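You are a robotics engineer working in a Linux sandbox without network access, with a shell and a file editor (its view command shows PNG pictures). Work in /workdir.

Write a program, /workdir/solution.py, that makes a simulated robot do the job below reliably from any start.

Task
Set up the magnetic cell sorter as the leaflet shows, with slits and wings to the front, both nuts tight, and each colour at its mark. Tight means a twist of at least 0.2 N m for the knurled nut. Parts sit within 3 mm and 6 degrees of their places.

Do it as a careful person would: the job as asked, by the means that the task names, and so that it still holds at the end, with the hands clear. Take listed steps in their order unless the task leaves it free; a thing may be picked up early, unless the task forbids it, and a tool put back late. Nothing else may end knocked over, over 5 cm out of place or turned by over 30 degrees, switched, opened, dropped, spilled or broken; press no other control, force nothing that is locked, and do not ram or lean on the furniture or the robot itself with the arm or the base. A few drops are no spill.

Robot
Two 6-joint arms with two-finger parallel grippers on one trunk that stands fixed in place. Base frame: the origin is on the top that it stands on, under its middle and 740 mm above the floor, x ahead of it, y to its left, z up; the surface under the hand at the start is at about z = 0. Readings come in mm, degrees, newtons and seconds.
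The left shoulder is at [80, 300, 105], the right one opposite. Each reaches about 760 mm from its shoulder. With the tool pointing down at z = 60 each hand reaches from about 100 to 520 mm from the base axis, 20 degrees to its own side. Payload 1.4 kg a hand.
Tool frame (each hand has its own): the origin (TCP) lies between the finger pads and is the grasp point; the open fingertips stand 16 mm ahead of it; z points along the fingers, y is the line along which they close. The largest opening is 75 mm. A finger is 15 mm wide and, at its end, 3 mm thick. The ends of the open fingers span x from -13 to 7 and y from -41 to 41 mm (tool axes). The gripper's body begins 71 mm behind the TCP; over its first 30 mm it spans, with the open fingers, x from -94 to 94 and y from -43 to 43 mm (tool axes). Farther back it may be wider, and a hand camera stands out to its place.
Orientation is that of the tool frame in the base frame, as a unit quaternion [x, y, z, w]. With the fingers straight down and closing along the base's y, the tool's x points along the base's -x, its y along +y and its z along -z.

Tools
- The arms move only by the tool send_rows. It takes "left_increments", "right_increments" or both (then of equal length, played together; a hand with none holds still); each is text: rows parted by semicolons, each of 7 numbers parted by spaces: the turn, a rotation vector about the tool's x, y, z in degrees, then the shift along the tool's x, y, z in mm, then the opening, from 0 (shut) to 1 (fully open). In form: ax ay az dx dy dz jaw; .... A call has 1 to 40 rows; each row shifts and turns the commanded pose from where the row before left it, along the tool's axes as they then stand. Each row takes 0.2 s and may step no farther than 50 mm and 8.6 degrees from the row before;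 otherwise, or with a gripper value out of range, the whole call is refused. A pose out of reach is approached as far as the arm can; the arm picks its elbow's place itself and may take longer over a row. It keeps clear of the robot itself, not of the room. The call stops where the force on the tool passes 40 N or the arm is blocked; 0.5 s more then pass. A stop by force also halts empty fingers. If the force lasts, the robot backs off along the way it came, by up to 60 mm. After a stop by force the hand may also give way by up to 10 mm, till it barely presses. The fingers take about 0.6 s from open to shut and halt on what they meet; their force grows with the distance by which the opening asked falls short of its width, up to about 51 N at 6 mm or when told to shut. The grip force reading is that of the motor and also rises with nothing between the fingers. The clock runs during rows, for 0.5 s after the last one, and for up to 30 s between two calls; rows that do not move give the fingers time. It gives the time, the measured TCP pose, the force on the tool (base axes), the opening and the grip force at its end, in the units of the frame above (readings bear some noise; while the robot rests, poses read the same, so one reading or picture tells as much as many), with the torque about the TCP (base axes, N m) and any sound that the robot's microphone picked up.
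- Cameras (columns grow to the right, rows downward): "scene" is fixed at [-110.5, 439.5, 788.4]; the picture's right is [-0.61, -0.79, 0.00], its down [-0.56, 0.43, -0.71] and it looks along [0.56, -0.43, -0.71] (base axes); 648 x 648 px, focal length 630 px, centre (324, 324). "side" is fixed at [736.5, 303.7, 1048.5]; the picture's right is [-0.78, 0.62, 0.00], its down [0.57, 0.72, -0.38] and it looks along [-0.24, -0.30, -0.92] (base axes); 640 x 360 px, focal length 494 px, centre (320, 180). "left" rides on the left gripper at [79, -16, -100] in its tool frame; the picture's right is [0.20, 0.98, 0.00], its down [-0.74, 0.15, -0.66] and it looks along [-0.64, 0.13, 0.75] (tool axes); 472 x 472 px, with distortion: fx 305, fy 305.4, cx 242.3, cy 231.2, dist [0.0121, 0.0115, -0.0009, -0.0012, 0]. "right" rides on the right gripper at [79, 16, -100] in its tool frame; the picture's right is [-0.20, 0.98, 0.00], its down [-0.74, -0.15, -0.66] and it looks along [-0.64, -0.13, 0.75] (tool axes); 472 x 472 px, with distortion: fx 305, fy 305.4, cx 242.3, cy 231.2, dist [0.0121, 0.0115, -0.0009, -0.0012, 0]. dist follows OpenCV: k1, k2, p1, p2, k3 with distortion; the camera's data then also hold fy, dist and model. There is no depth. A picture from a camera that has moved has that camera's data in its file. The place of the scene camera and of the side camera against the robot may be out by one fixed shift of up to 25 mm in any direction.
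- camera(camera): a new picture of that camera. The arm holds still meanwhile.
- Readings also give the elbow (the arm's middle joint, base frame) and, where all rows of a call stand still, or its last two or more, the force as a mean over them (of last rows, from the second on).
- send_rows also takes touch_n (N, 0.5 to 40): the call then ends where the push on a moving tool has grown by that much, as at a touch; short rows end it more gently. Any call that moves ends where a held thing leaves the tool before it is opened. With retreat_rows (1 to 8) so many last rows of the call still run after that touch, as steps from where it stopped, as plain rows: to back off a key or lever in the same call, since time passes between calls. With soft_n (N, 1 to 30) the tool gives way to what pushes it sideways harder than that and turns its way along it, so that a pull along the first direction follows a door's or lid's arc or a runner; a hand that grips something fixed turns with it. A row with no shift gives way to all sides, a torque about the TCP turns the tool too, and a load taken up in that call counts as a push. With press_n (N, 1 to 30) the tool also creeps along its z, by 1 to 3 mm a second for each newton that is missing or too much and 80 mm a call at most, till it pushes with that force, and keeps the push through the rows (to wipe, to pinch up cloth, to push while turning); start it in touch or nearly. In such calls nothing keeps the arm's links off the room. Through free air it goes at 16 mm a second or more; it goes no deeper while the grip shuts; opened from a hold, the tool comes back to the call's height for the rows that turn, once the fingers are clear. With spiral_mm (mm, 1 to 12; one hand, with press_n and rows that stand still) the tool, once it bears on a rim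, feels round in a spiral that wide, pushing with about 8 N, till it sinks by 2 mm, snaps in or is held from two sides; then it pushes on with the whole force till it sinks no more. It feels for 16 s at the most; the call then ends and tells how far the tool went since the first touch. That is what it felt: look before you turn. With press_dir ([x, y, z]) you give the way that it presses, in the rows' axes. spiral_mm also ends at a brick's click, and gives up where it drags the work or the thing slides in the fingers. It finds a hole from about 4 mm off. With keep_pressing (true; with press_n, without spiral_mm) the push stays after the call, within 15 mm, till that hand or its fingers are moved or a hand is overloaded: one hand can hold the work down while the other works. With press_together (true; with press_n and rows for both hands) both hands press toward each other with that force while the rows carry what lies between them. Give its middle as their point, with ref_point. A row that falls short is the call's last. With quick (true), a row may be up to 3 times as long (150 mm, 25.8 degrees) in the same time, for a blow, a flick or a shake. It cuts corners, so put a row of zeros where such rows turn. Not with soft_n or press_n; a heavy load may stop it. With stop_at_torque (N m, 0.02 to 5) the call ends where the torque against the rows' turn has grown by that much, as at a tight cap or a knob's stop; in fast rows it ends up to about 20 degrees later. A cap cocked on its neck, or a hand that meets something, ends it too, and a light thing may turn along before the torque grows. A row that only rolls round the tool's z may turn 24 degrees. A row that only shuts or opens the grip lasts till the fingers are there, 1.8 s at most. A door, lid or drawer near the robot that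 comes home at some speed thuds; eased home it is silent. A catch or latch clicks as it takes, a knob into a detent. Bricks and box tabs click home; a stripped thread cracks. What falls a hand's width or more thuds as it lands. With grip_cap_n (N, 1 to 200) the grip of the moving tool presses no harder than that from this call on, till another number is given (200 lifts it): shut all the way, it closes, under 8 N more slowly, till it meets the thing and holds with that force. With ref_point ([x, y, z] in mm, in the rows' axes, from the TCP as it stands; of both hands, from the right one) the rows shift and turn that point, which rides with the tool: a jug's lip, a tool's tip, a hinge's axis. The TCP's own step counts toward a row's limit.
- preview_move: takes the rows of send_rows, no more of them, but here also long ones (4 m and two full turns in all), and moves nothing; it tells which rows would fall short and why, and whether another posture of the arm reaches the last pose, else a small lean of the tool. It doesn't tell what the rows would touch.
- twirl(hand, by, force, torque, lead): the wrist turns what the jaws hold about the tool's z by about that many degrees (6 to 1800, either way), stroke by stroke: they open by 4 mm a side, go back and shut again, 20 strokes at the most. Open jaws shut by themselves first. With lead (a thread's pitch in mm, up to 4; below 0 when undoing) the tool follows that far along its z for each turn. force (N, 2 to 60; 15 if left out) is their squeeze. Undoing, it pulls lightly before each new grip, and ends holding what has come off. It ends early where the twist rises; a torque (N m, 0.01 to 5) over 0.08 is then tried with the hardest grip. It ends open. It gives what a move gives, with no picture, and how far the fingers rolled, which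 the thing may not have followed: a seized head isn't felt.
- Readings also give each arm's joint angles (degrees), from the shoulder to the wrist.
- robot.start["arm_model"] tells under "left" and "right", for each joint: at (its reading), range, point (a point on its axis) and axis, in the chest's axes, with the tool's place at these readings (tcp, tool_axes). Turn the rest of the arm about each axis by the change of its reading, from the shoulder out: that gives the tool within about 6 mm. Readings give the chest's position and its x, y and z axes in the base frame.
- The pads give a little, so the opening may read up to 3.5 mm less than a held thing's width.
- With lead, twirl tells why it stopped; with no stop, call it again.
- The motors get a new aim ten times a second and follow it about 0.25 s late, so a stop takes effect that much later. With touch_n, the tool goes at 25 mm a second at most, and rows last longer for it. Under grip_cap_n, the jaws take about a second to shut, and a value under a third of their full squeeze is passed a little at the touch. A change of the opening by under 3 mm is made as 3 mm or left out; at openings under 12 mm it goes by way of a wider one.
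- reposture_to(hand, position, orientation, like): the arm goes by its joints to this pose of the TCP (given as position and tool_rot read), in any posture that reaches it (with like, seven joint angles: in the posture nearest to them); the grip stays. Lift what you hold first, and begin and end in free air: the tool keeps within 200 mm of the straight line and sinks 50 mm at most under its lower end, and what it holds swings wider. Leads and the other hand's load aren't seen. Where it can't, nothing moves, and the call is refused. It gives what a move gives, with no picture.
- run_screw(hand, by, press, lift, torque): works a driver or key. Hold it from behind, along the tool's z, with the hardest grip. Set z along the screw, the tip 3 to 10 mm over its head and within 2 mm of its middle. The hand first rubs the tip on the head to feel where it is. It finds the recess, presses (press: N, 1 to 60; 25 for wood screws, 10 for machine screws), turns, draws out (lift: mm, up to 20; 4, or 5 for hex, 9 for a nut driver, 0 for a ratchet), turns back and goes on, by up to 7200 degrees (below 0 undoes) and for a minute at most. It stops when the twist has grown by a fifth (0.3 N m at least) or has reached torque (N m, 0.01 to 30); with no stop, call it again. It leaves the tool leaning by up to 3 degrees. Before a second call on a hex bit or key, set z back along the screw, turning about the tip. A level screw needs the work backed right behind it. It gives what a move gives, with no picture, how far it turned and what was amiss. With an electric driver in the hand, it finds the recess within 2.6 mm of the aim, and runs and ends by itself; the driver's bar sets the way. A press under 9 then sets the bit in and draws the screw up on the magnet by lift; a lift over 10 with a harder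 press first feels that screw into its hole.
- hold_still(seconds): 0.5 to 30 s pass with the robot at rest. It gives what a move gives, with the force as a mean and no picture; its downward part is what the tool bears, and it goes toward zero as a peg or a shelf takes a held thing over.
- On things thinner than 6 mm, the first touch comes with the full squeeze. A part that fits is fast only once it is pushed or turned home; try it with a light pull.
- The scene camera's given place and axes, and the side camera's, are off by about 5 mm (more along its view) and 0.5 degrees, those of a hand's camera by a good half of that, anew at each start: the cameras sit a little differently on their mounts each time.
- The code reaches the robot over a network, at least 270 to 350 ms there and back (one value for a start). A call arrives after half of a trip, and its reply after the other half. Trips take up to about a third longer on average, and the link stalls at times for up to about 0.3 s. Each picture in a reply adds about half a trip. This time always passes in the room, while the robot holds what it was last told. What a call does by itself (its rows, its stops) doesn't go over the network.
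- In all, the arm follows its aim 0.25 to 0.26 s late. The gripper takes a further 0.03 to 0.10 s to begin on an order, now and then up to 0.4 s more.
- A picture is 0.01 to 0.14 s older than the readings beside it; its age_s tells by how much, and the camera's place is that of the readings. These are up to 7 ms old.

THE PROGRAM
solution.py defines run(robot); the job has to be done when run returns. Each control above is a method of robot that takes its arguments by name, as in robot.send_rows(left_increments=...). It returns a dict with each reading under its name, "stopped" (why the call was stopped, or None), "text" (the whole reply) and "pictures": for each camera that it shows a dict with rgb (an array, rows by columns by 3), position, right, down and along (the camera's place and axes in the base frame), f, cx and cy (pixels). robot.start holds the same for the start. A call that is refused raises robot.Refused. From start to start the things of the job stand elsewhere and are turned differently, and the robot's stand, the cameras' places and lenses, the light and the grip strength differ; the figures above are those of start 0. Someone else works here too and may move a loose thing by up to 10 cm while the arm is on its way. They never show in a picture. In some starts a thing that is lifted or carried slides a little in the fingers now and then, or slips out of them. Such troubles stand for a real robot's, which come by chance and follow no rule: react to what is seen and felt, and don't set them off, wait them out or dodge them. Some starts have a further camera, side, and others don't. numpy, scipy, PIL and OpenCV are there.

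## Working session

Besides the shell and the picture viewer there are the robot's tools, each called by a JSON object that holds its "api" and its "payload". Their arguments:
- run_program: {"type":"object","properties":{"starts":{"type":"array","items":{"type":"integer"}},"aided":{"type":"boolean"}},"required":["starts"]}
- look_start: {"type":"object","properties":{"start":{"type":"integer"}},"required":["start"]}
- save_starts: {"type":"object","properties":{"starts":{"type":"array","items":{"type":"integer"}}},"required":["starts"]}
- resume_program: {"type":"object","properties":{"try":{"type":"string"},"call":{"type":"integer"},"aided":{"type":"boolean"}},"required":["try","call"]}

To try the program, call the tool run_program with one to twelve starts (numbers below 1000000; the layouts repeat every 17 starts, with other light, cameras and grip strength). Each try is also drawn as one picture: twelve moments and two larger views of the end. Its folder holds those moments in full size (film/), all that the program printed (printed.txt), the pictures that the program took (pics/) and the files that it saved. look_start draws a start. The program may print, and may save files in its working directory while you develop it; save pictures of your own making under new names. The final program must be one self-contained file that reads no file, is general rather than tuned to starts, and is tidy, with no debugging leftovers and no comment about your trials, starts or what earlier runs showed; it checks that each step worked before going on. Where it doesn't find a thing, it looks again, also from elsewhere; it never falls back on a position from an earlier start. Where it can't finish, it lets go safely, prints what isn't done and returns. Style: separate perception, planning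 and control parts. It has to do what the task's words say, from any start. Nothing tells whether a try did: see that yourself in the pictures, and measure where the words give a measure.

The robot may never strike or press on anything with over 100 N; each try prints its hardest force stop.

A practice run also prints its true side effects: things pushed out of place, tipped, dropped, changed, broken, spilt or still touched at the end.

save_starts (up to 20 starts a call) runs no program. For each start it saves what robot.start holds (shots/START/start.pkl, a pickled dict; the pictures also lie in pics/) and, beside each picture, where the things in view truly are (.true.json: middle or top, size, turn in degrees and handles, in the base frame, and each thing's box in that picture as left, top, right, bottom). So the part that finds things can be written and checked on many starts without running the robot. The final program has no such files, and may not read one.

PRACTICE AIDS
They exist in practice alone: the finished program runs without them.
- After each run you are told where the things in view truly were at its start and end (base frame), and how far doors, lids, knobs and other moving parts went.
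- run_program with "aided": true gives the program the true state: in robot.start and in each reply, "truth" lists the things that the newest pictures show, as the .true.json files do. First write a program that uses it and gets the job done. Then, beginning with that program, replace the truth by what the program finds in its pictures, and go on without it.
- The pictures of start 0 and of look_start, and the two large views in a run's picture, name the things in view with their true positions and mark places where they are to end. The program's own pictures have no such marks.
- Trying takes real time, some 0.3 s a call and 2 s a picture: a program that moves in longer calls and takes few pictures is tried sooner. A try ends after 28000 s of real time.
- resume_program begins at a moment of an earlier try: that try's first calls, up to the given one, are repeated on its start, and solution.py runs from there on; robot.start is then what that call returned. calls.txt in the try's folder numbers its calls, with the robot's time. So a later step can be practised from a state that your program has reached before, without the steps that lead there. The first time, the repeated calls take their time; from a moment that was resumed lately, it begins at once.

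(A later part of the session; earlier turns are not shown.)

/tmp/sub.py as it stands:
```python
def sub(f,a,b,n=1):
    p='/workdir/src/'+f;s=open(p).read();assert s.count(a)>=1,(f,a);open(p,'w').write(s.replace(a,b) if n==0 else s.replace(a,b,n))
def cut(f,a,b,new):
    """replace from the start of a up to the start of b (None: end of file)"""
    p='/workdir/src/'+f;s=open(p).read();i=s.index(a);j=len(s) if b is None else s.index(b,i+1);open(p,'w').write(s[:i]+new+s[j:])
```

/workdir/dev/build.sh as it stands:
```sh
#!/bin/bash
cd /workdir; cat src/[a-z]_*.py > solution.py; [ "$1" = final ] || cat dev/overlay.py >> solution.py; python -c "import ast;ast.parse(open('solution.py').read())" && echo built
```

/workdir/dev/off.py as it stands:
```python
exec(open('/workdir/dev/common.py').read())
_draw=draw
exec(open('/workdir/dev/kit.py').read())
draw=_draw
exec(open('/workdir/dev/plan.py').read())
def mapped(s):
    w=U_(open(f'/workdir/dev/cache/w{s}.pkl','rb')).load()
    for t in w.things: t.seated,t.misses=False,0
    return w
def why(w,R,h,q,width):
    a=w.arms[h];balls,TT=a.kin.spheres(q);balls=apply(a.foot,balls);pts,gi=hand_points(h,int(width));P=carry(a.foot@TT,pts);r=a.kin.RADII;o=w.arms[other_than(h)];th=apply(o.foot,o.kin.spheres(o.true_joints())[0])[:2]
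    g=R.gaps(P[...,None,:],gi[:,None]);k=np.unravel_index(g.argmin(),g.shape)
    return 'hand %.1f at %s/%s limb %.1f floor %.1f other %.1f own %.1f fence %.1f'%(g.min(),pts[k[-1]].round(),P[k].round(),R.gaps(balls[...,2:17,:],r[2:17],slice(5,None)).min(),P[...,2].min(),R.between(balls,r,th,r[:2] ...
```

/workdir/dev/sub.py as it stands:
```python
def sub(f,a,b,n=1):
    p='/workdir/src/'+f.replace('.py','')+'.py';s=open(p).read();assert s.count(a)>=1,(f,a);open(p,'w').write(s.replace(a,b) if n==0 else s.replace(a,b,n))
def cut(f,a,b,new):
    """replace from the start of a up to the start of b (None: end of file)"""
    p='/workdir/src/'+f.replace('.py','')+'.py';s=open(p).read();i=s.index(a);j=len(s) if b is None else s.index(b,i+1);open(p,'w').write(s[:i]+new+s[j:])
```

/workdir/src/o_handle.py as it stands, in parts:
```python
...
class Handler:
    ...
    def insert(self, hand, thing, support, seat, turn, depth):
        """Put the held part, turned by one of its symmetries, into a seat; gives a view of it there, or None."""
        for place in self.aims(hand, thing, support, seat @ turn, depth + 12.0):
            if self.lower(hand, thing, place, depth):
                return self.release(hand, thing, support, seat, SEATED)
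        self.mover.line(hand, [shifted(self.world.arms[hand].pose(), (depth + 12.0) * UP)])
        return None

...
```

```bash
cd /workdir; cat src/n_move.py src/m_drive.py; cat dev/overlay.py dev/dryall.sh
```

```text
class Mover:
    """Takes the arms through free room, keeps them out of each other's way, and notices what goes amiss."""

    def __init__(self, drive):
        self.drive, self.world, self.busy = drive, drive.world, None

    def cargo(self, hand):
        thing = self.world.held_by(hand)
        return None if thing is None else apply(thing.local, thing.shape.skin(12.0))

    def emptied(self, hand):
        """Whether the fingers have lost what they held."""
        thing = self.world.held_by(hand)
        return thing is not None and self.world.arms[hand].width < 0.5 * HANDLING[thing.kind].width

    def check(self, hand, stop=None):
        if stop:
            raise Trouble(stop)
        if self.emptied(hand):
            raise Trouble("the part has left the fingers")

    def line(self, hand, poses, pace=Driver.SLOW):
        self.check(hand, self.drive.line(hand, poses, pace))

    def travel(self, hand, q):
        """Go to true joint angles if there is a way."""
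        drive, arm = self.drive, self.world.arms[hand]
        self.busy = hand
        if drive.lost[hand]:
            drive.resync(hand)
        router = Router(Room(self.world), hand, max(arm.width, drive.opening[hand]), self.cargo(hand))
        way = router.find(arm.true_joints(), q)
        if way is not None:
            self.check(hand, drive.follow(hand, way))
            drive.learn_sag(hand)
        return way is not None

    def wait(self, hand, theirs, distance=100.0):
        """Have an arm wait at least this far from some postures of the other one, if it can."""
        arm = self.world.arms[hand]
        here = arm.true_joints()
        if np.abs(RESTS - here).max(1).min() < 4.0 and apart(self.world, other_than(hand), theirs, here) > distance:
            return True
        for q in waiting_postures(self.world, Room(self.world), hand, theirs, self.cargo(hand)):
            if np.abs(q - here).max() < 4.0 or self.travel(hand, q):
                return True
        return False

    def rest(self, hand):
        return self.wait(hand, self.world.arms[other_than(hand)].true_joints()[None], 0.0)

    def go(self, hand, q, then=()):
        """Go to true joint angles, with the other arm clear of these and of the tool poses that follow."""
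        arm = self.world.arms[hand]
        if arm.kin.room(q) < -1.0:
            raise Trouble("the place is out of reach")
        postures = np.array([*np.linspace(arm.true_joints(), q, 5), *(self.drive.joints(hand, T) for T in then)])
        if not self.wait(other_than(hand), postures):
            self.rest(hand)
            self.wait(other_than(hand), postures)
        if not self.travel(hand, q) and not (self.wait(other_than(hand), postures, 150.0) and self.travel(hand, q)):
            raise Trouble("there is no free way")

    def approach(self, hand, poses):
        """Go to the first of the tool poses that a piece of work needs."""
        self.go(hand, self.drive.joints(hand, poses[0]), poses[1:])

    def withdraw(self, hand, without=()):
        """Back the hand off in the direction with the most room."""
        arm, T = self.world.arms[hand], self.world.arms[hand].pose()
        ends = [backed(T, 55.0), shifted(T, 50.0 * UP), T @ pose(p=(0, 0, -55.0)), backed(T, 35.0), shifted(T, 30.0 * UP),
                T @ pose(p=(0, 0, -30.0))]
        q = self.drive.joints(hand, np.array([[blend(T, end, s) for s in (0.3, 0.6, 1.0)] for end in ends]))
        gap = Room(self.world, without).clearance(hand, q, arm.width, self.cargo(hand))
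        merit = np.minimum(gap, 3.0 * arm.kin.room(q)).sum(1) - (0, 1, 2, 8, 8, 9)
        return self.drive.line(hand, [ends[merit.argmax()]])


class Scout:
    """Takes pictures, from where they are needed, and finds things again that are not where they were."""

    def __init__(self, mover):
        self.mover, self.drive, self.world = mover, mover.drive, mover.world
        self.finder = Finder(self.world)
        self.fixed = [name for name in self.world.cameras if name not in HANDS]
        self.sweeps = {hand: SWEEP[SWEEP[:, 0] > arm.q[0] - 35.0] for hand, arm in self.world.arms.items()}

    def survey(self):
        """Raise both arms and sweep their cameras over the table."""
        world, drive = self.world, self.drive
        views, homes = [world.view(name, data) for name, data in drive.reply["pictures"].items()], {}
        for hand, arm in world.arms.items():
            homes[hand] = RESTS[np.abs(RESTS - (arm.q[0], -15, 80, 85, 90, 0)).sum(1).argmin()]
            self.mover.check(hand, drive.follow(hand, [arm.true_joints() - (0, 25, 0, 0, 0, 0), homes[hand]]))
            drive.resync(hand)
        views += [drive.picture(name) for name in self.fixed]
        for hand in HANDS:
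            for q in self.sweeps[hand]:
                self.mover.check(hand, drive.follow(hand, [q]))
                drive.learn_sag(hand)
                views.append(drive.picture(hand))
            self.mover.check(hand, drive.follow(hand, [homes[hand]]))
        with world.meanwhile():
            self.finder.build(views)
        return views

    def look(self, camera):
        """Take a picture and check all things against it."""
        view = self.drive.picture(camera)
        self.world.recall(view)
        self.world.sight_fingers(view)
        view.verdict = self.world.observe(view, self.world.things)
        for thing, seen in view.verdict.items():
            if seen or (seen is False and (camera in HANDS or not thing.small)):
                thing.misses = 0 if seen else thing.misses + 1
        return view

    def round_about(self, point, distance, count, beside=15.0, used=()):
        """Views of a point from the cameras of the empty hands, each from a new direction."""
        used = list(used)
        for _ in range(count):
            room = Room(self.world)
            options = [(vantage(self.world, room, hand, point, distance, used, beside), hand)
                       for hand in HANDS if self.world.held_by(hand) is None]
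            options = [(*option, hand) for option, hand in options if option]
            if options:
                _, q, direction, hand = min(options, key=lambda option: option[0])
                used.append(direction)
                yield from self.look_from(hand, q)

    def look_from(self, hand, q):
        self.drive.opening[hand] = 75.0
        idle = other_than(hand)
        if self.world.held_by(idle) is None:
            self.mover.wait(idle, np.linspace(self.world.arms[hand].true_joints(), q, 5))
        if Room(self.world).clearance(hand, q, 75.0) > 10.0 and self.mover.travel(hand, q):
            yield self.look(hand)

    def tour(self, point):
        """Batches of views: round a point first, then of the whole table."""
        if point is not None:
            yield [self.look(name) for name in self.fixed] + list(self.round_about(point, 230.0, 2))
            yield list(self.round_about(point, 170.0, 3))
        for hand in HANDS:
            if self.world.held_by(hand) is None:
                views = [view for q in self.sweeps[hand] for view in self.look_from(hand, q)]
                self.mover.rest(hand)
                yield views + [self.look(name) for name in self.fixed]
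        spots = np.mgrid[120:760:160, -640:560:160, 20:21].reshape(3, -1).T.astype(float)
        spots = spots[self.world.inland(spots) > -60.0]
        for first in range(0, len(spots), 4):
            yield [view for spot in spots[first:first + 4] for view in self.round_about(spot, 260.0, 1)]

    def confirm(self, thing, view=None):
        """Whether a thing is where it is believed to be; where the views do not tell, it is taken to be."""
        votes = [] if view is None else [view.verdict.get(thing)]
        views = self.round_about(thing.middle(), 150.0 if thing.small else 220.0, 4, thing.shape.ball()[1])
        while votes.count(True) <= votes.count(False) < 3:
            view = next(views, None)
            if view is None:
                break
            votes.append(view.verdict.get(thing))
        return votes.count(True) >= votes.count(False)

    def locate(self, thing, near=None, guesses=()):
        """Find a thing: where it is believed to be, at guessed (support, pose) pairs, round there, and else anywhere."""
        views, finder = [], self.finder
        for batch in self.tour(thing.middle() if thing.known else near):
            views += batch
            with self.world.meanwhile():
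                for support in thing.lineage()[:-1]:
                    if finder.votes(support, views) < 0:
                        finder.seek(support, views)
                if finder.recognise(thing, views, guesses) or finder.seek(thing, views):
                    thing.misses = 0
                    return True
        return False


# ------------------------------------------------------------------ control

class Trouble(Exception):
    """A step did not go as planned."""


class Missed(Trouble):
    """A thing is not where it was believed to be."""

    def __init__(self, thing):
        super().__init__(f"the {thing.name} is not where it was expected")
        self.thing = thing


class Driver:
    """Moves the arms to true poses, against their friction, and keeps the world model in step."""

    BAND = np.array([0.25, 0.65, 0.55, 0.52, 0.48, 0.4])
    JERK = np.array([0.12, 0.17, 0.24, 0.18, 0.18, 0.18])
    STIFFNESS = np.radians([80.0, 80.0, 80.0, 5.0, 5.0, 5.0])
    SUBSETS = (np.arange(1, 64)[:, None] >> np.arange(6) & 1).astype(bool)
    FAST, SLOW, CREEP = 42.0, 12.0, 4.0
    STRETCHED = 40.0

    def __init__(self, robot, world):
        self.robot, self.world, self.reply = robot, world, robot.start
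        self.aim = {hand: read_pose(robot.start, hand) for hand in HANDS}
        self.lost = {hand: False for hand in HANDS}
        self.opening = {hand: robot.start[hand + "_gripper_width"] for hand in HANDS}
        self.sag = {hand: np.zeros(6) for hand in HANDS}
        self.force = {hand: (np.zeros(3), np.zeros(3)) for hand in HANDS}

    def lead(self, hand, q):
        """How far the aim must lead the joints for the hand to exert its force at its point of the tool."""
        force, point = self.force[hand]
        at, along, T = self.world.arms[hand].kin.axes(q)
        return self.sag[hand] + np.cross(along, apply(T, point) - at) @ force / 1000.0 / self.STIFFNESS

    def lag(self, hand):
        """How far the joints stand from where the aim should have brought them."""
        arm = self.world.arms[hand]
        return arm.kin.inverse(self.aim[hand])[0] - arm.q - self.lead(hand, arm.q)

    def joints(self, hand, T):
        """The true joint angles for a true pose of the tool."""
        arm = self.world.arms[hand]
        return arm.kin.inverse(inv(arm.foot) @ T)[0]

    def note(self, reply, hand=None, path=()):
        self.reply = reply
        for name, arm in self.world.arms.items():
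            q = arm.kin.inverse(read_pose(reply, name))[0]
            arm.moved(q, arm.side_after((list(path[:-2]) if name == hand else []) + [q]))
            arm.width = reply[name + "_gripper_width"]

    def picture(self, camera):
        return self.world.view(camera, self.robot.camera(camera=camera)["pictures"][camera])

    def send(self, hand, aims, path=(), **options):
        """Send commanded poses as rows; gives None, or why the call ended early."""
        rows, before = [], self.aim[hand]
        for aim in aims:
            step = untwist(inv(before) @ aim)
            parts = int(max(np.linalg.norm(step[:3]) / 49.0, np.linalg.norm(step[3:]) / 8.5)) + 1
            for k in range(parts):
                to = blend(before, aim, 1.0 / (parts - k))
                step, before = untwist(inv(before) @ to), to
                rows.append(" ".join("%.3f" % v for v in (*step[3:], *step[:3], min(self.opening[hand] / 75.0, 1.0))))
        for first in range(0, len(rows), 40):
            reply = self.robot.send_rows(**{hand + "_increments": ";".join(rows[first:first + 40])}, **options)
            why = reply["stopped"] or ("out of reach" if "out of reach" in reply["text"] else None)
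            if why:
                self.note(reply)
                self.aim[hand], self.lost[hand] = read_pose(reply, hand), True
                return why
        self.note(reply, hand, path)
        self.aim[hand] = before
        return None

    def resync(self, hand):
        """Make the commanded pose known again, with the hand in free air."""
        T = read_pose(self.reply, hand)
        self.note(self.robot.reposture_to(hand=hand, position=T[:3, 3].tolist(),
                                          orientation=Rot.from_matrix(T[:3, :3]).as_quat().tolist()))
        self.aim[hand], self.lost[hand] = T, False

    def follow(self, hand, corners, pace=FAST, **options):
        """Go through true joint angles, easing in and out; `pace` is the longest row in mm."""
        arm = self.world.arms[hand]
        corners = np.vstack([arm.true_joints(), corners])
        fine = np.vstack([np.linspace(a, b, 12, endpoint=False) for a, b in zip(corners, corners[1:])] + [corners[-1]])
        T = arm.kin.forward(fine)
        turns = np.degrees(np.linalg.norm(np.diff(T[:, :3, :3], axis=0), axis=(1, 2))) / np.sqrt(2)
        run = np.append(0, np.cumsum(np.maximum(np.linalg.norm(np.diff(T[:, :3, 3], axis=0), axis=1), 5.5 * turns) + 1e-6))
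        count = int(run[-1] / pace + 2.4)
        speed = np.minimum(1.0, 0.3 + 0.35 * np.minimum(np.arange(count), np.arange(count)[::-1]))
        marks = run[-1] * np.cumsum(speed) / speed.sum()
        path = [arm.reading_for(q) for q in np.stack([np.interp(marks, run, column) for column in fine.T], 1)]
        aims, side, before = [], np.zeros(6), arm.q
        for q in path:
            side, before = np.clip(side + (q - before) / 0.2, -1, 1), q
            aims.append(q + self.BAND * side + self.lead(hand, q))
        aims.insert(0, arm.q + 0.7 * self.BAND * np.clip((path[0] - arm.q) / 0.2, -1, 1) + self.lead(hand, arm.q))
        why = self.send(hand, arm.kin.forward(np.array(aims)), path, **options)
        self.short = path[-1] - arm.q
        return why

    def line(self, hand, poses, pace=SLOW, **options):
        """Go along straight lines through true poses of the tool."""
        poses = [self.world.arms[hand].pose()] + list(poses)
        steps = [blend(A, B, s) for A, B in zip(poses, poses[1:])
                 for s in np.linspace(0, 1, 2 + int(np.abs(untwist(inv(A) @ B) * (1, 1, 1, 4, 4, 4)).max() / 10))[1:]]
        return self.follow(hand, self.joints(hand, np.array(steps)), pace, **options)

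    def learn_sag(self, hand):
        """After a move through free air, what is left of the way shows a steady pull on the joints."""
        if self.world.arms[hand].q[2] > self.STRETCHED:
            self.sag[hand] += 0.3 * np.clip(self.short, -1.0, 1.0) + self.short - np.clip(self.short, -0.8, 0.8)

    def miss(self, hand, T, point=(0.0, 0.0, 0.0)):
        """The shift of a point of the tool and the turn, in base axes, that remain to reach a pose."""
        now = self.world.arms[hand].pose()
        return np.concatenate([apply(T, point) - apply(now, point), rotvec(T[:3, :3] @ now[:3, :3].T)])

    def settle(self, hand, T, point=(0.0, 0.0, 0.0), across=1.0, height=1.5, turn=1.2, tries=6):
        """Nudge as few joints as will do until a point of the tool is within these bounds of its place."""
        arm, scale = self.world.arms[hand], 1.0 / np.array([across, across, height, turn, turn, turn])
        urge = np.zeros(6)
        for attempt in range(tries + 1):
            miss = self.miss(hand, T, point) * scale
            if max(np.hypot(*miss[:2]), abs(miss[2]), np.linalg.norm(miss[3:])) < 1:
                return True
            if attempt == tries:
                return False
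            at, along, now = arm.kin.axes(arm.true_joints())
            J = np.vstack([np.radians(np.cross(along, apply(now, point) - at)).T, along.T]) * scale[:, None]
            best = (np.inf, None)
            for chosen in self.SUBSETS:
                step = np.zeros(6)
                step[chosen] = np.linalg.solve(J[:, chosen].T @ J[:, chosen] + 0.05 * np.eye(chosen.sum()), J[:, chosen].T @ miss)
                cost = ((miss - J @ step) ** 2).sum() + ((J * self.JERK)[:, chosen] ** 2).sum()
                best = min(best, (cost, step), key=lambda r: r[0])
            way, before = np.sign(best[1]), arm.q
            step = best[1] - arm.terms[3] * (way - arm.side) * np.abs(way)
            urge = np.where(urge * way > 0, urge, 0.0)
            if self.send(hand, [arm.kin.forward(before + step + way * self.BAND + urge + self.lead(hand, before))]):
                return False
            urge += np.where(np.abs(arm.q - before) < 0.07, 0.14 * way, -urge)
            self.sag[hand] += 0.2 * np.clip(before + step - arm.q, -2, 2) * (np.abs(arm.q - before) >= 0.07)

    def relax(self, hand):
        """Take the aim back to where the hand is, so that it presses on nothing."""
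        arm = self.world.arms[hand]
        return self.send(hand, [arm.kin.forward(arm.q + self.lead(hand, arm.q))])

    def jaws(self, hand, opening, force=None):
        """Open or shut the fingers; gives their opening afterwards."""
        self.opening[hand] = opening
        options = {} if force is None else {"grip_cap_n": force}
        self.send(hand, [self.aim[hand]], **options)
        return self.world.arms[hand].width


# ================= development overlay (not part of the program) =================
import pickle, io, zlib, builtins, traceback, time as _time, os
class P_(pickle.Pickler):
    def persistent_id(s,o):
        if isinstance(o,Tap): return 'TAP'
        return o.__name__ if isinstance(o,type) and globals().get(o.__name__) is o else None
class U_(pickle.Unpickler):
    def persistent_load(s,n): return globals()[n]
def dumps(o):
    b=io.BytesIO();P_(b).dump(o);return zlib.compress(b.getvalue(),1)
def loads(f): return U_(io.BytesIO(zlib.decompress(open(f,'rb').read()))).load()
TAP=None
class Tap:
    def __init__(s,robot,record=True):
        s.robot,s.start,s.Refused,s.n,s.t,s.truth=robot,robot.start,robot.Refused,0,robot.start['time_s'],None
        s.log=open('log.txt' if record else os.devnull,'w',buffering=1);s.rec=open('replies.pkl' if record else os.devnull,'wb');s.keep('start',{},robot.start)
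    def keep(s,name,kw,r):
        if 'pictures' in r: r=dict(r,pictures={c:dict(p,rgb=cv2.imencode('.png',np.asarray(p['rgb']))[1] if name=='start' else None) for c,p in r['pictures'].items()})
        pickle.dump((name,kw,r),s.rec);s.rec.flush()
    def __getattr__(s,name):
        def call(**kw):
            try: r=getattr(s.robot,name)(**kw)
            except s.Refused as e: s.keep(name,kw,{'refused':str(e)});s.n+=1;note('REFUSED',name,e);raise
            s.n+=1;s.t=r.get('time_s',s.t);s.keep(name,kw,r)
            if r.get('truth'): s.truth=r['truth']
            if r.get('stopped') or 'out of reach' in r.get('text',''): note('STOP',r.get('stopped') or 'out of reach')
            if 'sound' in r.get('text','').lower(): note('SOUND',[l for l in r['text'].split('\n') if 'sound' in l.lower()])
            return r
        return call
def note(*a): builtins.print('[%d %.0fs]'%(TAP.n,TAP.t),*a,file=TAP.log)
def print(*a):
    note('>>',*a)
    if not str(a[0]).startswith(('Taking','Tight','Laying','Drawing','Moving','Setting')): builtins.print('[%d]'%TAP.n,*a)
def _f(v,n=1): return '('+' '.join('%.*f'%(n,x) for x in np.ravel(v))+')'
NAMES={'stand':'sorter stand','rack':'collecting rack','bar':'magnet bar','tube':'collecting tube','column':'separation column','strainer':'cell strainer','nut':'knurled nut'}
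def versus(t):
    T=TAP.truth;T=T['things'] if isinstance(T,dict) else T
    c=[x for x in T or () if x['name']==NAMES.get(t.kind)]
    if not c or not t.known: return ''
    m=t.middle();x=min(c,key=lambda x:np.linalg.norm(m-x['centre']))
    return 'err%s'%_f(m-x['centre'],0)+('' if t.kind in('tube','nut','strainer') else ' yaw %.0f'%wrap(yaw_of(t.pose())-x['yaw']))+(' TILT %d'%x['tilt'] if x['tilt']>3 else '')
def wrapm(cls,name,before=None,after=None):
    f=getattr(cls,name)
    def g(s,*a,**k):
        if before: before(s,*a,**k)
        r=f(s,*a,**k)
        if after: after(s,r,*a,**k)
        return r
    setattr(cls,name,g)
def _look(s,v,cam):
    w=s.world;h=[t for t in w.things if t.parent in w.arms.values()] or [t for t in [JOB.handler.touched] if t]
    note('  look',cam,'seen',sum(x is True for x in v.verdict.values()),'missed',[t.name for t,x in v.verdict.items() if x is False],'|',*['%s %s %s'%(t.name,v.verdict.get(t),versus(t)) for t in h+[w.stand]*(w.stand not in h)],*[_f(t.local[:3,3]) for t in h if t.known and (t.held or t.kind=='nut')])
wrapm(Scout,'look',after=_look)
def _tilt(T): return np.degrees(np.arccos(np.clip(-T[2,2],-1,1)))
wrapm(Handler,'grasp',before=lambda s,h,t,g,*a,**k:note(' grasp',h,t.name,_f(t.middle(),0),'tilt %.0f'%_tilt(t.pose()@g),'grip',_f(g[:3,3],0),'q',_f(s.drive.joints(h,t.pose()@g),0)))
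wrapm(Handler,'shut',after=lambda s,r,h,w,f:note('  shut %.1f'%s.world.arms[h].width))
wrapm(Handler,'lay',before=lambda s,h,t,p:note(' lay',t.name,_f(p[:2,3],0),'yaw %.0f'%yaw_of(p)))
wrapm(Handler,'lower',after=lambda s,r,h,t,p,d:note('  lower',r,_f(untwist(inv(p)@t.pose())),'F',_f(s.drive.reply[h+'_wrist_force'],0),'q',_f(s.world.arms[h].q,0)))
wrapm(Handler,'tow',before=lambda s,t:note(' tow',t.hand,t.post,_f(t.track[0][:2,3],0),'%.0f'%yaw_of(t.track[0]),'->',_f(t.track[-1][:2,3],0),'%.0f'%yaw_of(t.track[-1])))
wrapm(Handler,'drag',after=lambda s,r,h,T:note('  drag miss',_f(s.drive.miss(h,T[-1])),'F',_f(s.drive.reply[h+'_wrist_force'],0)))
wrapm(Handler,'rake',before=lambda s,t,p:note(' rake',p.hand,t.name,'gripped' if p.gripped else 'tip','tilt %.0f'%_tilt(p.tools[0]),_f(p.track[0][:2,3],0),'%.0f'%yaw_of(p.track[0]),'->',_f(p.track[-1][:2,3],0),'%.0f'%yaw_of(p.track[-1])))
wrapm(Driver,'settle',after=lambda s,r,h,T,point=(0,0,0),*a,**k:None if r else note('  unsettled',_f(s.miss(h,T,point))))
wrapm(Scout,'locate',after=lambda s,r,t,*a:note(' locate',t.name,r,*((_f(t.pose()[:3,3],0),'yaw %.0f up %.2f'%(yaw_of(t.pose()),t.pose()[2,2]),versus(t)) if t.known else ())))
wrapm(Tightener,'wrench',after=lambda s,r,h,*a:note('  wrench',r,'%.2f'%s.torque(h)))
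wrapm(Mover,'travel',after=lambda s,r,h,q:None if r else note('  no way',h,_f(s.world.arms[h].q,0),_f(q,0)))
def _survey(s,r):
    note('survey: unknown',[t.name for t in s.world.things if not t.known],*['%s %s'%(t.name,versus(t)) for t in (s.world.stand,s.world.rack,s.world.bar)],'lying',[t.name for t in s.world.known() if t.pose()[2,2]<.7])
wrapm(Scout,'survey',after=_survey)
def _save(s,*a):
    if TAP.record and TAP.n!=getattr(s,'saved',None):
        s.saved=TAP.n;s.drive.reply={k:v for k,v in s.drive.reply.items() if k!='pictures'};open('st%d.pkl'%TAP.n,'wb').write(dumps(s))
wrapm(Job,'step',before=_save)
_Job_init=Job.__init__
def _init(s,robot):
    global JOB
    JOB=s;_Job_init(s,robot)
Job.__init__=_init
_run=run
def run(robot,record=True):
    global TAP,JOB
    TAP=Tap(robot,record);TAP.record=record;t0=_time.process_time()
    try:
        if robot.start['time_s']>0:
            f=open('/workdir/dev/resume.txt').read().split();JOB=loads(f[0]);TAP.n=JOB.saved;JOB.drive.robot=TAP;open('resumed.txt','w').write(f[0]) if record else 0
            JOB.MOST_STEPS=int(f[1]) if len(f)>1 else 160
            JOB.work()
            if len(f)<2: JOB.finish()
        else: _run(TAP)
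    except Exception:
        if not record: raise
        note(traceback.format_exc());builtins.print(traceback.format_exc()[-700:])
    builtins.print('calls',TAP.n,'time %.0f cpu %.0f'%(TAP.t,_time.process_time()-t0))
#!/bin/bash
# dry-run layouts on two cores; short report
cd /workdir; export OMP_NUM_THREADS=1
printf "%s\n" "$@" | xargs -P 2 -I{} sh -c 'timeout 280 python -u dev/dry.py {} > /tmp/dry{}.txt 2>&1'
for s in "$@"; do echo "--- $s"; grep -v "^    [lr]\|^Taking\|^Tightening" /tmp/dry$s.txt | uniq -c | sed 's/^ *1 //' | head -30; done
```

```bash
cd /workdir; cat src/h_grips.py src/k_vantage.py; cat dev/dry.py
```

```text
# ------------------------------------------------------------ planning: grips

class Handling(NamedTuple):
    """How a kind of part is held and fitted."""
    width: float        # between the fingers
    force: float        # squeeze, N
    mass: float         # kg
    heights: tuple      # of the grip points on its upright axis
    depth: float        # how far it goes down once it has met its seat's mouth
    across: float       # how well it must be aimed, in mm and degrees
    turn: float


HANDLING = {
    "rack": Handling(38.0, 200.0, 0.05, (24.0, 31.0), FRAME_TOP - BASE_TOP, 0.8, 0.7),
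    "bar": Handling(36.0, 200.0, 0.28, (16.0,), POST_TOP - POST_SHOULDER, 0.6, 0.45),
    "nut": Handling(26.0, 200.0, 0.05, (10.0,), POST_TOP - NUT_START, 0.6, 1.0),
    "tube": Handling(12.0, 20.0, 0.0, (58.0,), RACK_TOP - TUBE_SEAT, 0.6, 1.0),
    "column": Handling(16.0, 20.0, 0.0, (68.0,), COLUMN_NECK, 0.8, 1.2),
    "strainer": Handling(22.0, 14.0, 0.0, (19.0,), STRAINER_NECK, 0.7, 1.2),
}
SPARE = 15.0        # how much wider than a part the fingers open to take it
FINGER_END = np.array([(5.8, 0, 15.3), (-7.5, 0, 15.3)])
HAND_ENDS = np.array([(86, 0, -108, 26), (-87, 0, -62, 8), (-45, 0, -62, 8)], float)
TILTS = np.array([-42, -36, -28, -20, -10, 0, 8, 15, 20, 25, 30, 35, 40, 44, 47.0])


def seat_on_stand(kind, index=0):
    """Where a part belongs, in the stand's frame."""
    x, top = slot_x(index), POST_SHOULDER + BAR_TOP
    return pose(p={"rack": (0, SEAT_Y, BASE_TOP), "tube": (x, SEAT_Y, BASE_TOP + TUBE_SEAT),
                   "bar": (0, POST_Y - BAR_HOLE_Y, POST_SHOULDER), "nut": ((2 * index - 1) * POST_X, POST_Y, NUT_START),
                   "column": (x, SEAT_Y, top - COLUMN_NECK),
                   "strainer": (x, SEAT_Y, top - COLUMN_NECK + COLUMN_TOP - STRAINER_NECK)}[kind])


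def rise_for(kind):
    """How high over its seat a part is brought before it goes straight down."""
    return HANDLING[kind].depth + 12.0


def lift_for(thing):
    """How far a part must go straight up to be free."""
    holder = thing.parent
    if holder is None:
        return 30.0
    mouth = apply(holder.pose(), holder.shape.corners)[:, 2].max()
    return float(np.clip(mouth - thing.pose()[2, 3] + 10.0, 30.0, HANDLING[thing.kind].depth + 25.0))


def symmetries(kind):
    """Turns of a part about its upright axis that leave it as it is."""
    return pose(axis_rot(2, np.arange(0, 360, {"rack": 180, "bar": 360, "column": 360}.get(kind, 15))))


def backed(T, distance):
    """Tool poses drawn back from a grip, upward and along the fingers."""
    return shifted(T, distance * unit(UP - T[..., :3, 2]))


class Grips(NamedTuple):
    """Ways to hold a part: tool poses in its frame, each with a cost."""
    poses: np.ndarray
    cost: np.ndarray

    def cheapest(self, extra, count):
        cost = self.cost + extra
        keep = np.argsort(cost)[:min(count, np.isfinite(cost).sum())]
        return Grips(self.poses[keep], cost[keep]), keep


def grips_for(thing, T, along=(0, -20, 20, -40, 40, -53, 53, -66, 66), tilts=TILTS):
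    """The grips with level jaws for a part that rests at a pose; long parts are held at these distances `along`."""
    handling = HANDLING[thing.kind]
    axis = T[:3, 2] if thing.small else T[:3, 0]
    points = [(x, 0, h) for x in ((0,) if thing.small else along) for h in handling.heights]
    if abs(axis[2]) > 0.7:
        headings = yaw_of(T) + (np.arange(0, 360, 15) if thing.kind == "column" else np.zeros(1))
    else:
        headings = np.degrees(np.arctan2(axis[1], axis[0])) + np.array([0.0, 180.0])
    point, heading, tilt = (a.ravel() for a in np.meshgrid(np.arange(len(points)), headings, tilts))
    local, R = np.array(points, float)[point], tool_rot(heading, tilt)
    tools = pose(R, apply(T, local) - 5.0 * R[:, :, 2])
    lowest = carry(tools, FINGER_END)[..., 2].min(1)
    tools = shifted(tools, -R[:, :, 2] * (np.maximum(T[2, 3] * (axis[2] > 0.7) + 2.5 - lowest, 0) / -R[:, 2, 2])[:, None])
    cost = ((tilt - 15.0) / 40.0) ** 2 + (local[:, 0] / 25.0) ** 2 * (2 * handling.mass + 0.05)
    tools = inv(T) @ tools
    clear = (thing.shape.distance(carry(tools, HAND_ENDS[:, :3])) > HAND_ENDS[:, 3]).all(1)
    return Grips(tools[clear], (cost + 0.05 * np.abs(local[:, 2] - handling.heights[0]))[clear])


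def rate(arm, kind, T, grips, rise, room=None, taking=False, turning=True, grace=0.0):
    """For each grip, the least cost over a part's symmetries at poses T, and which symmetry gives it."""
    handling = HANDLING[kind]
    turned = symmetries(kind)[:None if turning else 1] @ grips.poses[:, None]
    upward = np.einsum("...i,gsij->...gsj", T[..., 2, :3], turned[..., :3, 1:3])
    level = np.nonzero((np.abs(upward[..., 0]) < 0.2) & (upward[..., 1] < 0.0))
    tools = T[level[:-2]] @ turned[level[-2:]]
    between = [] if room is None else [backed(tools, Planner.HOVER) if taking else shifted(tools, (0, 0, rise / 2))]
    q, slack = arm.kin.inverse(inv(arm.foot) @ np.stack([tools, *between, shifted(tools, (0, 0, rise))]))
    slack = slack.min(0) - 20.0 * np.abs(tools[:, 2, 1]) - 14.0 * handling.mass + grace
    fit = slack > 3.5
    cost = np.where(fit, 4.0 / np.maximum(slack - 2.0, 1e-3) + ((q[0, :, 4] - 90) / 60) ** 2 + (q[0, :, 5] / 130) ** 2, np.inf)
    if room is not None and fit.any():
        opening = handling.width + (SPARE if taking else 9.0)
        gap = room.clearance(arm.hand, q[:, fit], opening, floor=6.0, alone=True).min(0) + grace
        cost[fit] += np.where(gap > 1.9, 8.0 / np.maximum(gap, 1.0), np.inf)
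    costs = np.full(upward.shape[:-1], np.inf)
    costs[level] = cost
    return costs.min(-1), costs.argmin(-1)


class Move(NamedTuple):
    """One pick and put: the hand, the tool's pose in the part's frame, and where the part goes, on which support."""
    cost: float
    hand: str
    grip: np.ndarray
    goal: np.ndarray
    final: bool
    support: Thing = None


class Planner:
    """Chooses hand and grip to take a part to its seat, by way of the table if one grip does not do.

    `reserved` are (shape, pose) pairs where nothing may be laid down; `later` is the room when the seat is due.
    """

    HOVER, LIFT, DETOUR = 55.0, 30.0, 1.0

    def __init__(self, world, thing, without=(), reserved=(), later=None):
        self.world, self.thing, self.kind = world, thing, thing.kind
        self.now = Room(world, [thing, *without])
        self.table = Room(world, [thing, *without], reserved) if reserved else self.now
        self.later, self.turns = later or self.table, symmetries(thing.kind)

    def takes(self, T, lift, room):
        """For each hand the grips that can take the part from T, and the symmetries that go with them."""
        grips, found = grips_for(self.thing, T), {}
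        for hand, arm in self.world.arms.items():
            cost, turn = rate(arm, self.kind, T, grips, lift, room, True)
            some, keep = grips.cheapest(cost, len(cost))
            if len(keep):
                found[hand] = some, self.turns[turn[keep]]
        return found

    @cached_property
    def first_takes(self):
        return self.takes(self.thing.pose(), lift_for(self.thing), self.now)

    def direct(self, takes, goal, final):
        moves = []
        for hand, (grips, turns) in takes.items():
            rise, room = (rise_for(self.kind), self.later) if final else (self.LIFT, self.table)
            put, turn = rate(self.world.arms[hand], self.kind, goal, grips, rise, room)
            cost = grips.cost + (2.0 if final else 1.0) * put
            k = cost.argmin()
            moves.append(Move(cost[k], hand, turns[k] @ grips.poses[k], goal @ self.turns[turn[k]] @ inv(turns[k]), final))
        return min((m for m in moves if np.isfinite(m.cost)), key=lambda m: m.cost, default=None)

    def postures(self):
        """How the part can rest on the table, each with the turns that make a difference."""
        found, T = [], self.thing.pose()
        if self.kind not in ("tube", "column"):
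            found.append((np.eye(4), np.arange(0, {"bar": 360, "rack": 180}.get(self.kind, 1), 20)))
        if self.thing.small and T[2, 2] < 0.7:
            lying = T if T[2, 2] > -0.7 else pose(axis_rot(1, 90.0), self.thing.shape.drums[0][4] * UP)
            found.append((shifted(lying, -apply(lying, self.thing.shape.ball()[0]) * (1, 1, 0)), np.arange(0, 360, 30)))
        return found

    def free_places(self, posture, yaws):
        """Poses of the part on the bare table, well clear of everything else, each with a cost for crowding."""
        spots = np.mgrid[80:620:30, -620:620:30, 0:1].reshape(3, -1).T
        reach = np.min([np.abs(planar(spots) - arm.root()) for arm in self.world.arms.values()], 0)
        spots = spots[(self.world.inland(spots) > 0) & (reach < 600.0)]
        places = (pose(axis_rot(2, yaws)[:, None], spots) @ posture).reshape(-1, 4, 4)
        points = carry(places, self.thing.shape.skin(20.0)) * (1, 1, 0)
        free = np.flatnonzero((self.world.inland(points).min(1) > 0) & (self.table.gaps(points) > 13.0))
        free = np.random.default_rng(0).permutation(free)[:450]
        return places[free], 40.0 / self.table.gaps(points[free], levels=slice(None))

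    def detour(self, goal):
        """The first move of the cheapest way to the seat over places on the table; its cost is for the whole way.

        The room round a place is only checked once a way leads over it.
        """
        postures = self.postures()
        if not postures:
            return None
        places, crowded = (np.concatenate(some) for some in zip(*(self.free_places(*p) for p in postures)))
        grips = Grips(*(np.concatenate(some) for some in zip(*(grips_for(self.thing, T) for T, _ in postures))))

        def costs(T, rise, room=None, taking=False):
            return np.concatenate([rate(arm, self.kind, T, grips, rise, room, taking)[0] + grips.cost / 2
                                   for arm in self.world.arms.values()], -1)

        end = 2.0 * costs(goal, rise_for(self.kind), self.later)
        if not len(places) or not np.isfinite(end).any():
            return None
        first = np.min([(rate(self.world.arms[hand], self.kind, places, Grips(some.poses[:60], None), self.LIFT)[0]
                         + some.cost[:60]).min(-1) for hand, (some, _) in self.first_takes.items()], 0)
        take = np.concatenate([costs(some, self.LIFT) for some in np.array_split(places, len(places) // 100 + 1)]) + 1.5
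        put, checked, moves = take.copy(), set(), {}
        for _ in range(45):
            to_go, onward = end, np.full(len(end), -1)
            for _ in range(3):
                value = (take + to_go).min(1) + crowded + self.DETOUR
                via = put + value[:, None]
                onward = np.where(via.min(0) < to_go, via.argmin(0), onward)
                to_go = np.minimum(to_go, via.min(0))
            way = [(first + 1.5 * ~np.isin(np.arange(len(places)), list(moves)) + value).argmin()]
            if not np.isfinite(first[way[0]] + value[way[0]]):
                return None
            while len(way) < 4 and onward[(take[way[-1]] + to_go).argmin()] >= 0:
                way.append(onward[(take[way[-1]] + to_go).argmin()])
            if way[0] not in moves:
                moves[way[0]] = self.direct(self.first_takes, places[way[0]], False)
                first[way[0]] = moves[way[0]].cost if moves[way[0]] else np.inf
            elif checked.issuperset(way):
                return moves[way[0]]._replace(cost=first[way[0]] + value[way[0]])
            for k in set(way) - checked if moves[way[0]] else ():
                take[k], put[k] = costs(places[k], self.LIFT, self.later, True), costs(places[k], self.LIFT, self.table)
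                checked.add(k)
        return None

    def by_holder(self, goal):
        """A move to a free slot of the part's holder from which it can go to its seat; its cost is for both."""
        holder, moves = self.world.column_holder if self.kind == "column" else self.world.tube_holder, []
        taken = [t.local[0, 3] for t in self.world.known() if t.parent is holder]
        for slot in [holder_slot(self.kind, i) for i in range(4 if holder.known else 0)]:
            if all(abs(x - slot[0, 3]) > 10.0 for x in taken):
                first = self.direct(self.first_takes, holder.pose() @ slot, True)
                second = first and self.direct(self.takes(first.goal, rise_for(self.kind), self.now), goal, True)
                if second:
                    moves.append(Move(first.cost / 2 + second.cost + self.DETOUR, first.hand, first.grip, slot, False, holder))
        return min(moves, key=lambda m: m.cost, default=None)

    def best(self, goal):
        """The next move toward the seat, or None."""
        move = self.direct(self.first_takes, goal, True)
        if self.first_takes and (move is None or move.cost > 13.0):
            first = (self.kind in HOLDER_FLOOR and self.by_holder(goal)) or self.detour(goal)
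            if first is not None and (move is None or first.cost < move.cost):
                return first
        return move


# ------------------------------------------- planning: where to look and to wait

RESTS = np.array([(swing, *bend, 90.0, 0.0) for swing in range(-90, 46, 15)
                  for bend in ((-15, 80, 85), (-8, 42, 85), (-20, 60, 85))])
SWEEP = np.array([(-70, -5, 77, 83, 51, 87), (-40, -5, 77, 83, 51, 87), (0, -20, 90, 85, 55, 87), (20, 20, 50, 85, 51, 87),
                  (45, -5, 77, 83, 51, 87), (30, -15, 80, 85, 90, 0), (45, -5, 77, 83, 129, -87),
                  (80, -15, 90, 85, 129, -87)], float)
OUTLOOKS = np.array(list(product(range(-75, 76, 15), range(-30, 61, 10), range(-90, 91, 30))), float)


def apart(world, hand, postures, others):
    """For each posture of the other arm, its least distance from this arm in any of some postures."""
    arm, other = world.arms[hand], world.arms[other_than(hand)]
    mine = apply(arm.foot, arm.kin.spheres(postures)[0])
    theirs = apply(other.foot, other.kin.spheres(others)[0])[..., 4:, :]
    return Room.between(theirs, other.kin.RADII[4:], mine.reshape(-1, 3), np.tile(arm.kin.RADII, len(mine)))


def waiting_postures(world, room, hand, theirs, cargo=None):
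    """Where an arm can wait while the other one takes some postures, best first."""
    arm = world.arms[hand]
    gap, distance = room.clearance(hand, RESTS, arm.width, cargo, alone=True), apart(world, other_than(hand), theirs, RESTS)
    cost = (np.abs(RESTS[:, 0] + 15.0) / 60.0 + np.abs(RESTS - arm.q).max(1) / 150.0 + np.abs(RESTS[:, 1] + 15.0) / 30.0
            + 0.3 * (Room.FAR - gap) + 0.05 * np.maximum(140.0 - distance, 0.0))
    return RESTS[np.argsort(cost)[:4]]


def vantage(world, room, hand, point, distance, used=(), beside=15.0):
    """(cost, posture, direction) from which a hand's camera sees a point, unlike the directions used; or None.

    What stands within `beside` of the point is taken to be the thing that is looked at.
    """
    arm = world.arms[hand]
    swerve, tilt, roll = OUTLOOKS.T
    R = np.tile(tool_rot(np.angle(planar(point) - arm.root(), deg=True) + swerve, tilt) @ axis_rot(2, roll), (3, 1, 1))
    far = distance * np.repeat([1.0, 1.3, 1.7], len(tilt))
    ray = R @ unit((-0.3, 0.0, 0.95))
    q, slack = arm.kin.inverse(inv(arm.foot) @ pose(R, point - far[:, None] * ray - R @ arm.mount[:3, 3]))
    sight = point - np.linspace(beside, distance, 40)[:, None] * ray[:, None]
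    hidden = (room.height[room.cell(sight)] > sight[..., 2]).any(1)
    alike = np.max([ray @ direction for direction in used] or [np.zeros(len(ray))], 0)
    cost = (2.0 * far / distance + Router.length(arm.q, q) / 700.0 + 5.0 * hidden + 12.0 * np.maximum(alike - 0.75, 0.0)
            + 3.0 * np.maximum(ray[:, 2] + 0.6, 0.0) + np.where(slack > 5.0, 0.0, np.inf))
    order = np.argsort(cost)[:min(np.isfinite(cost).sum(), 150)]
    if len(order):
        free = order[room.clearance(hand, q[order], 75.0, alone=world.held_by(other_than(hand)) is None) > 19.0]
        if len(free):
            return cost[free[0]], q[free[0]], ray[free[0]]
    return None


def best_stroke(world, nut):
    """(hand, grip, first heading, last heading) of the longest stroke on a nut that sits on its post."""
    room, place = Room(world, [world.bar, nut]), apply(world.stand.pose(), (*nut.local[:2, 3], NUT_START))
    grips, found = grips_for(nut, np.eye(4)), []
    for hand, arm in world.arms.items():
        for grip, cost in zip(*grips):
            first, last = longest_stroke(arm, place, grip, room)
            found.append((min(first - last, 140.0) - 20.0 * cost, (hand, grip, first, last)))
    return max(found, key=lambda option: option[0])[1]
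"""kinematic dry run of the job logic on mapped layouts: python dev/dry.py 0 1 2"""
exec(open('/workdir/dev/off.py').read())
class FakeRobot:
    class Refused(Exception): pass
class FakeDriver(Driver):
    def __init__(s,w):
        s.world,s.robot=w,FakeRobot();s.lost={h:False for h in HANDS};s.opening={h:75. for h in HANDS};s.force={};s.sag={h:np.zeros(6) for h in HANDS}
        s.reply={h+'_torque':(0,0,.6) for h in HANDS};s.aim={h:np.eye(4) for h in HANDS};s.time=0;s.minroom=99
    def follow(s,h,corners,pace=42,**k):
        a=s.world.arms[h];C=np.vstack([a.true_joints(),corners]);s.time+=1.2+.2*np.linalg.norm(np.diff(a.kin.forward(C)[:,:3,3],axis=0),axis=1).sum()/pace
        r=a.kin.room(C[1:]).min()
        if r<0: print('   !! room %.1f'%r)
        a.q=a.reading_for(C[-1]);a.q=a.q+C[-1]-a.true_joints()
        if not s.world.held_by(h) and s.opening[h]>0: a.width=s.opening[h]
    def learn_sag(s,h): pass
    def settle(s,*a,**k): s.time+=3;return True
    def relax(s,h): s.time+=1
    def jaws(s,h,o,f=None): s.opening[h]=o;s.world.arms[h].width=o;s.time+=2;return o
def fake_look(s,cam):
    v=type('V',(),{})();v.verdict={t:True for t in s.world.things};v.T=s.world.cameras[cam].camera()[0];s.drive.time+=.5;return v
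def fake_shut(s,h,width,force): s.drive.opening[h]=0;s.world.arms[h].width=width
def fake_locate(s,t,near=None,guesses=()): n=len(next(s.tour(t.middle())));return True
_swing=Tightener.swing
def fake_swing(s,h,place,grip,a,b,pace=42):
    _swing(s,h,place,grip,a,b,pace);n=s.handler.touched
    if n.parent is s.world.stand and b<a: n.local=shifted(n.local,-UP*(a-b)/360*1.25)
_tight=Tightener.tighten
def fake_tighten(s,n,seat):
    b=best_stroke(s.world,n);print('   stroke',b[0],b[2]-b[3],'tilt %.0f'%np.degrees(np.arccos(-b[1][2,2])));_tight(s,n,seat)
_pick=Handler.pick
def fake_pick(s,h,t,g):
    T=t.pose()@g;print('   ',h,t.middle()[:2].round(),'tilt %.0f'%np.degrees(np.arccos(np.clip(-T[2,2],-1,1))));_pick(s,h,t,g)
Scout.look,Handler.shut,Scout.locate,Tightener.swing,Tightener.tighten,Handler.pick=fake_look,fake_shut,fake_locate,fake_swing,fake_tighten,fake_pick
_travel=Mover.travel
def fake_travel(s,h,q):
    ok=_travel(s,h,q)
    if not ok:
        w=s.world;R=Room(w);a=w.arms[h];wd=max(a.width,s.drive.opening[h]);c=s.cargo(h)
        print('   no way',h,a.true_joints().round(),q.round(),'other',w.arms[other_than(h)].q.round(),'gaps %.1f %.1f'%(R.clearance(h,a.true_joints(),wd,c),R.clearance(h,q,wd,c)),'\n     from',why(w,R,h,a.true_joints(),wd),'\n     to',why(w,R,h,q,wd))
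        cv2.imwrite('/tmp/noway.png',plan_img(w))
    return ok
Mover.travel=fake_travel
def dry(s,w=None):
    w=w or mapped(s)
    for t in w.things: t.origin=None
    for a in w.arms.values(): a.width=75.
    job=Job.__new__(Job);W,D=World,Driver
    globals().update(World=lambda st:w,Driver=type('D',(),dict(__new__=lambda c,r,w:FakeDriver(w),SLOW=12.,CREEP=4.,FAST=42.)))
    job.__init__(type('R',(),dict(start=None))());globals().update(World=W,Driver=D)
    ims=[plan_img(w)];t0=time.time();_f=job.fetch
    def fetch(slot):
        if len(ims)==1: ims.append(plan_img(w))
        _f(slot)
    job.fetch=fetch;job.work();job.finish();print('== layout',s,'robot time %.0f'%job.drive.time,'cpu %.0f'%(time.time()-t0));return ims
if __name__=='__main__':
    for s in sys.argv[1:]:
        ims=dry(int(s));cv2.imwrite(f'/tmp/dry{s}.png',np.hstack(ims))
```

```bash
cd /workdir; dev/build.sh; export OMP_NUM_THREADS=1; timeout 280 python -u dev/dry.py 6 2>&1 | head -40; cat dev/off.py
```

```text
built
Moving the stand.
Moving the stand.
Laying the rack down for another grip.
    left [587. 163.] tilt 40
Taking the rack.
    right [440. -80.] tilt 8
Taking the green tube.
    right [180. 100.] tilt 35
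Taking the orange tube.
    right [268.  95.] tilt 25
Taking the blue tube.
    right [136. 103.] tilt 15
Taking the yellow tube.
    left [224.  98.] tilt 44
Laying the bar down for another grip.
    left [640. -10.] tilt 47
Taking the bar.
    right [500. -20.] tilt 25
   no way right [ 35.  49.  54.  57. 103.  32.] [ 35. -18. 107.  70. 102.  29.] other [  0. -15.  80.  82.  90.   1.] gaps 4.0 9.5 
     from hand 29.0 at [-87. -51. -90.]/[538. -71. 167.] limb 4.0 floor 32.0 other 341.4 own 228.6 fence 90.0 
     to hand 29.0 at [-87. -51. -90.]/[ 302. -226.  305.] limb 20.0 floor 170.5 other 406.5 own 103.5 fence 19.0
   no way right [ 35.  49.  54.  57. 103.  32.] [ 35. -18. 107.  70. 102.  29.] other [  0. -15.  80.  82.  90.   1.] gaps 4.0 9.5 
     from hand 29.0 at [-87. -51. -90.]/[538. -71. 167.] limb 4.0 floor 32.0 other 341.4 own 228.6 fence 90.0 
     to hand 29.0 at [-87. -51. -90.]/[ 302. -226.  305.] limb 20.0 floor 170.5 other 406.5 own 103.5 fence 19.0
Trouble: there is no free way.
   no way right [ 35.  52.  37.  71. 103.  32.] [ 35. -18. 107.  70. 102.  29.] other [  0. -15.  80.  82.  90.   1.] gaps 4.0 9.5 
     from hand 29.0 at [-87. -51. -90.]/[538. -71. 217.] limb 4.0 floor 82.0 other 345.5 own 200.3 fence 90.0 
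     to hand 29.0 at [-87. -51. -90.]/[ 302. -226.  305.] limb 20.0 floor 170.5 other 406.5 own 103.5 fence 19.0
   no way right [ 35.  52.  37.  71. 103.  32.] [ 35. -18. 107.  70. 102.  29.] other [  0. -15.  80.  82.  90.   1.] gaps 4.0 9.5 
     from hand 29.0 at [-87. -51. -90.]/[538. -71. 217.] limb 4.0 floor 82.0 other 345.5 own 200.3 fence 90.0 
     to hand 29.0 at [-87. -51. -90.]/[ 302. -226.  305.] limb 20.0 floor 170.5 other 406.5 own 103.5 fence 19.0
Trouble: there is no free way.
   no way right [ 35.  52.  37.  71. 103.  32.] [ 35. -18. 107.  70. 102.  29.] other [  0. -15.  80.  82.  90.   1.] gaps 4.0 9.5 
     from hand 29.0 at [-87. -51. -90.]/[538. -71. 217.] limb 4.0 floor 82.0 other 345.5 own 200.3 fence 90.0 
     to hand 29.0 at [-87. -51. -90.]/[ 302. -226.  305.] limb 20.0 floor 170.5 other 406.5 own 103.5 fence 19.0
   no way right [ 35.  52.  37.  71. 103.  32.] [ 35. -18. 107.  70. 102.  29.] other [  0. -15.  80.  82.  90.   1.] gaps 4.0 9.5 
     from hand 29.0 at [-87. -51. -90.]/[538. -71. 217.] limb 4.0 floor 82.0 other 345.5 own 200.3 fence 90.0 
     to hand 29.0 at [-87. -51. -90.]/[ 302. -226.  305.] limb 20.0 floor 170.5 other 406.5 own 103.5 fence 19.0
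Trouble: there is no free way.
   no way right [ 35.  52.  37.  71. 103.  32.] [ 35. -18. 107.  70. 102.  29.] other [  0. -15.  80.  82.  90.   1.] gaps 4.0 9.5 
exec(open('/workdir/dev/common.py').read())
_draw=draw
exec(open('/workdir/dev/kit.py').read())
draw=_draw
exec(open('/workdir/dev/plan.py').read())
def mapped(s):
    w=U_(open(f'/workdir/dev/cache/w{s}.pkl','rb')).load()
    for t in w.things: t.seated,t.misses=False,0
    return w
def why(w,R,h,q,width):
    a=w.arms[h];balls,TT=a.kin.spheres(q);balls=apply(a.foot,balls);pts,gi=hand_points(h,int(width));P=carry(a.foot@TT,pts);r=a.kin.RADII;o=w.arms[other_than(h)];th=apply(o.foot,o.kin.spheres(o.true_joints())[0])[:2]
    g=R.gaps(P[...,None,:],gi[:,None]);k=np.unravel_index(g.argmin(),g.shape)
    return 'hand %.1f at %s/%s limb %.1f floor %.1f other %.1f own %.1f fence %.1f'%(g.min(),pts[k[-1]].round(),P[k].round(),R.gaps(balls[...,2:17,:],r[2:17],slice(5,None)).min(),P[...,2].min(),R.between(balls,r,th,r[:2]).min(),R.between(balls[...,13:,:],r[13:],balls[...,:6,:],r[:6]).min(),22-((balls[...,:2]@R.fence[:,:2].T+R.fence[:,2]).max(-1)+r).max())
```

```bash
cd /workdir; tail -n 3 runs/020_start*/printed.txt; python - <<'E'
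import sys
sys.path.insert(0,'dev')
from sub import sub
sub('g_room',"for self.wanted in (18.0, 11.0, 5.0):","for self.wanted in (18.0, 11.0, 5.0, 3.0):")
E
dev/build.sh; dev/dryall.sh 6 10 2>&1 | cut -c1-200 | head -40
```

```text
==> runs/020_start0/printed.txt <==
[400] Giving up: the bar is not where it was expected.
[401] Not done: bar 1, nut 2, nut 1, column 4, column 3, column 2, column 1, strainer 4, strainer 3, strainer 2, strainer 1.
calls 401 time 775 cpu 60

==> runs/020_start13/printed.txt <==
ValueError: zero-size array to reduction operation minimum which has no identity

calls 36 time 75 cpu 14

==> runs/020_start4/printed.txt <==
[896] Trouble: the column is not where it was expected.
[1093] The sorter is set up.
calls 1093 time 2110 cpu 60

==> runs/020_start6/printed.txt <==
[854] Trouble: out of reach.
[854] Not done: strainer 2, strainer 3, strainer 4.
calls 854 time 1503 cpu 46
built
--- 6
      2 Moving the stand.
Laying the rack down for another grip.
Laying the bar down for another grip.
   stroke right 136.0 tilt 30
      2 Trouble: no nut can be brought to its seat.
   !! room -0.3
Trouble: no nut can be brought to its seat.
   !! room -1.0
Trouble: no nut can be brought to its seat.
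   !! room -2.1
Trouble: no nut can be brought to its seat.
   !! room -1.0
Trouble: no nut can be brought to its seat.
   !! room -2.1
Trouble: no nut can be brought to its seat.
   !! room -1.0
Trouble: no nut can be brought to its seat.
   !! room -2.1
Giving up: no nut can be brought to its seat.
Not done: nut 2, column 1, column 2, column 3, column 4, strainer 1, strainer 2, strainer 3, strainer 4.
== layout 6 robot time 559 cpu 27
--- 10
Drawing the nut nearer.
Setting the rack aside.
      3 Moving the stand.
Laying the bar down for another grip.
   stroke right 128.0 tilt 47
   stroke left 136.0 tilt 40
Laying the orange strainer down for another grip.
The sorter is set up.
== layout 10 robot time 1063 cpu 28
```

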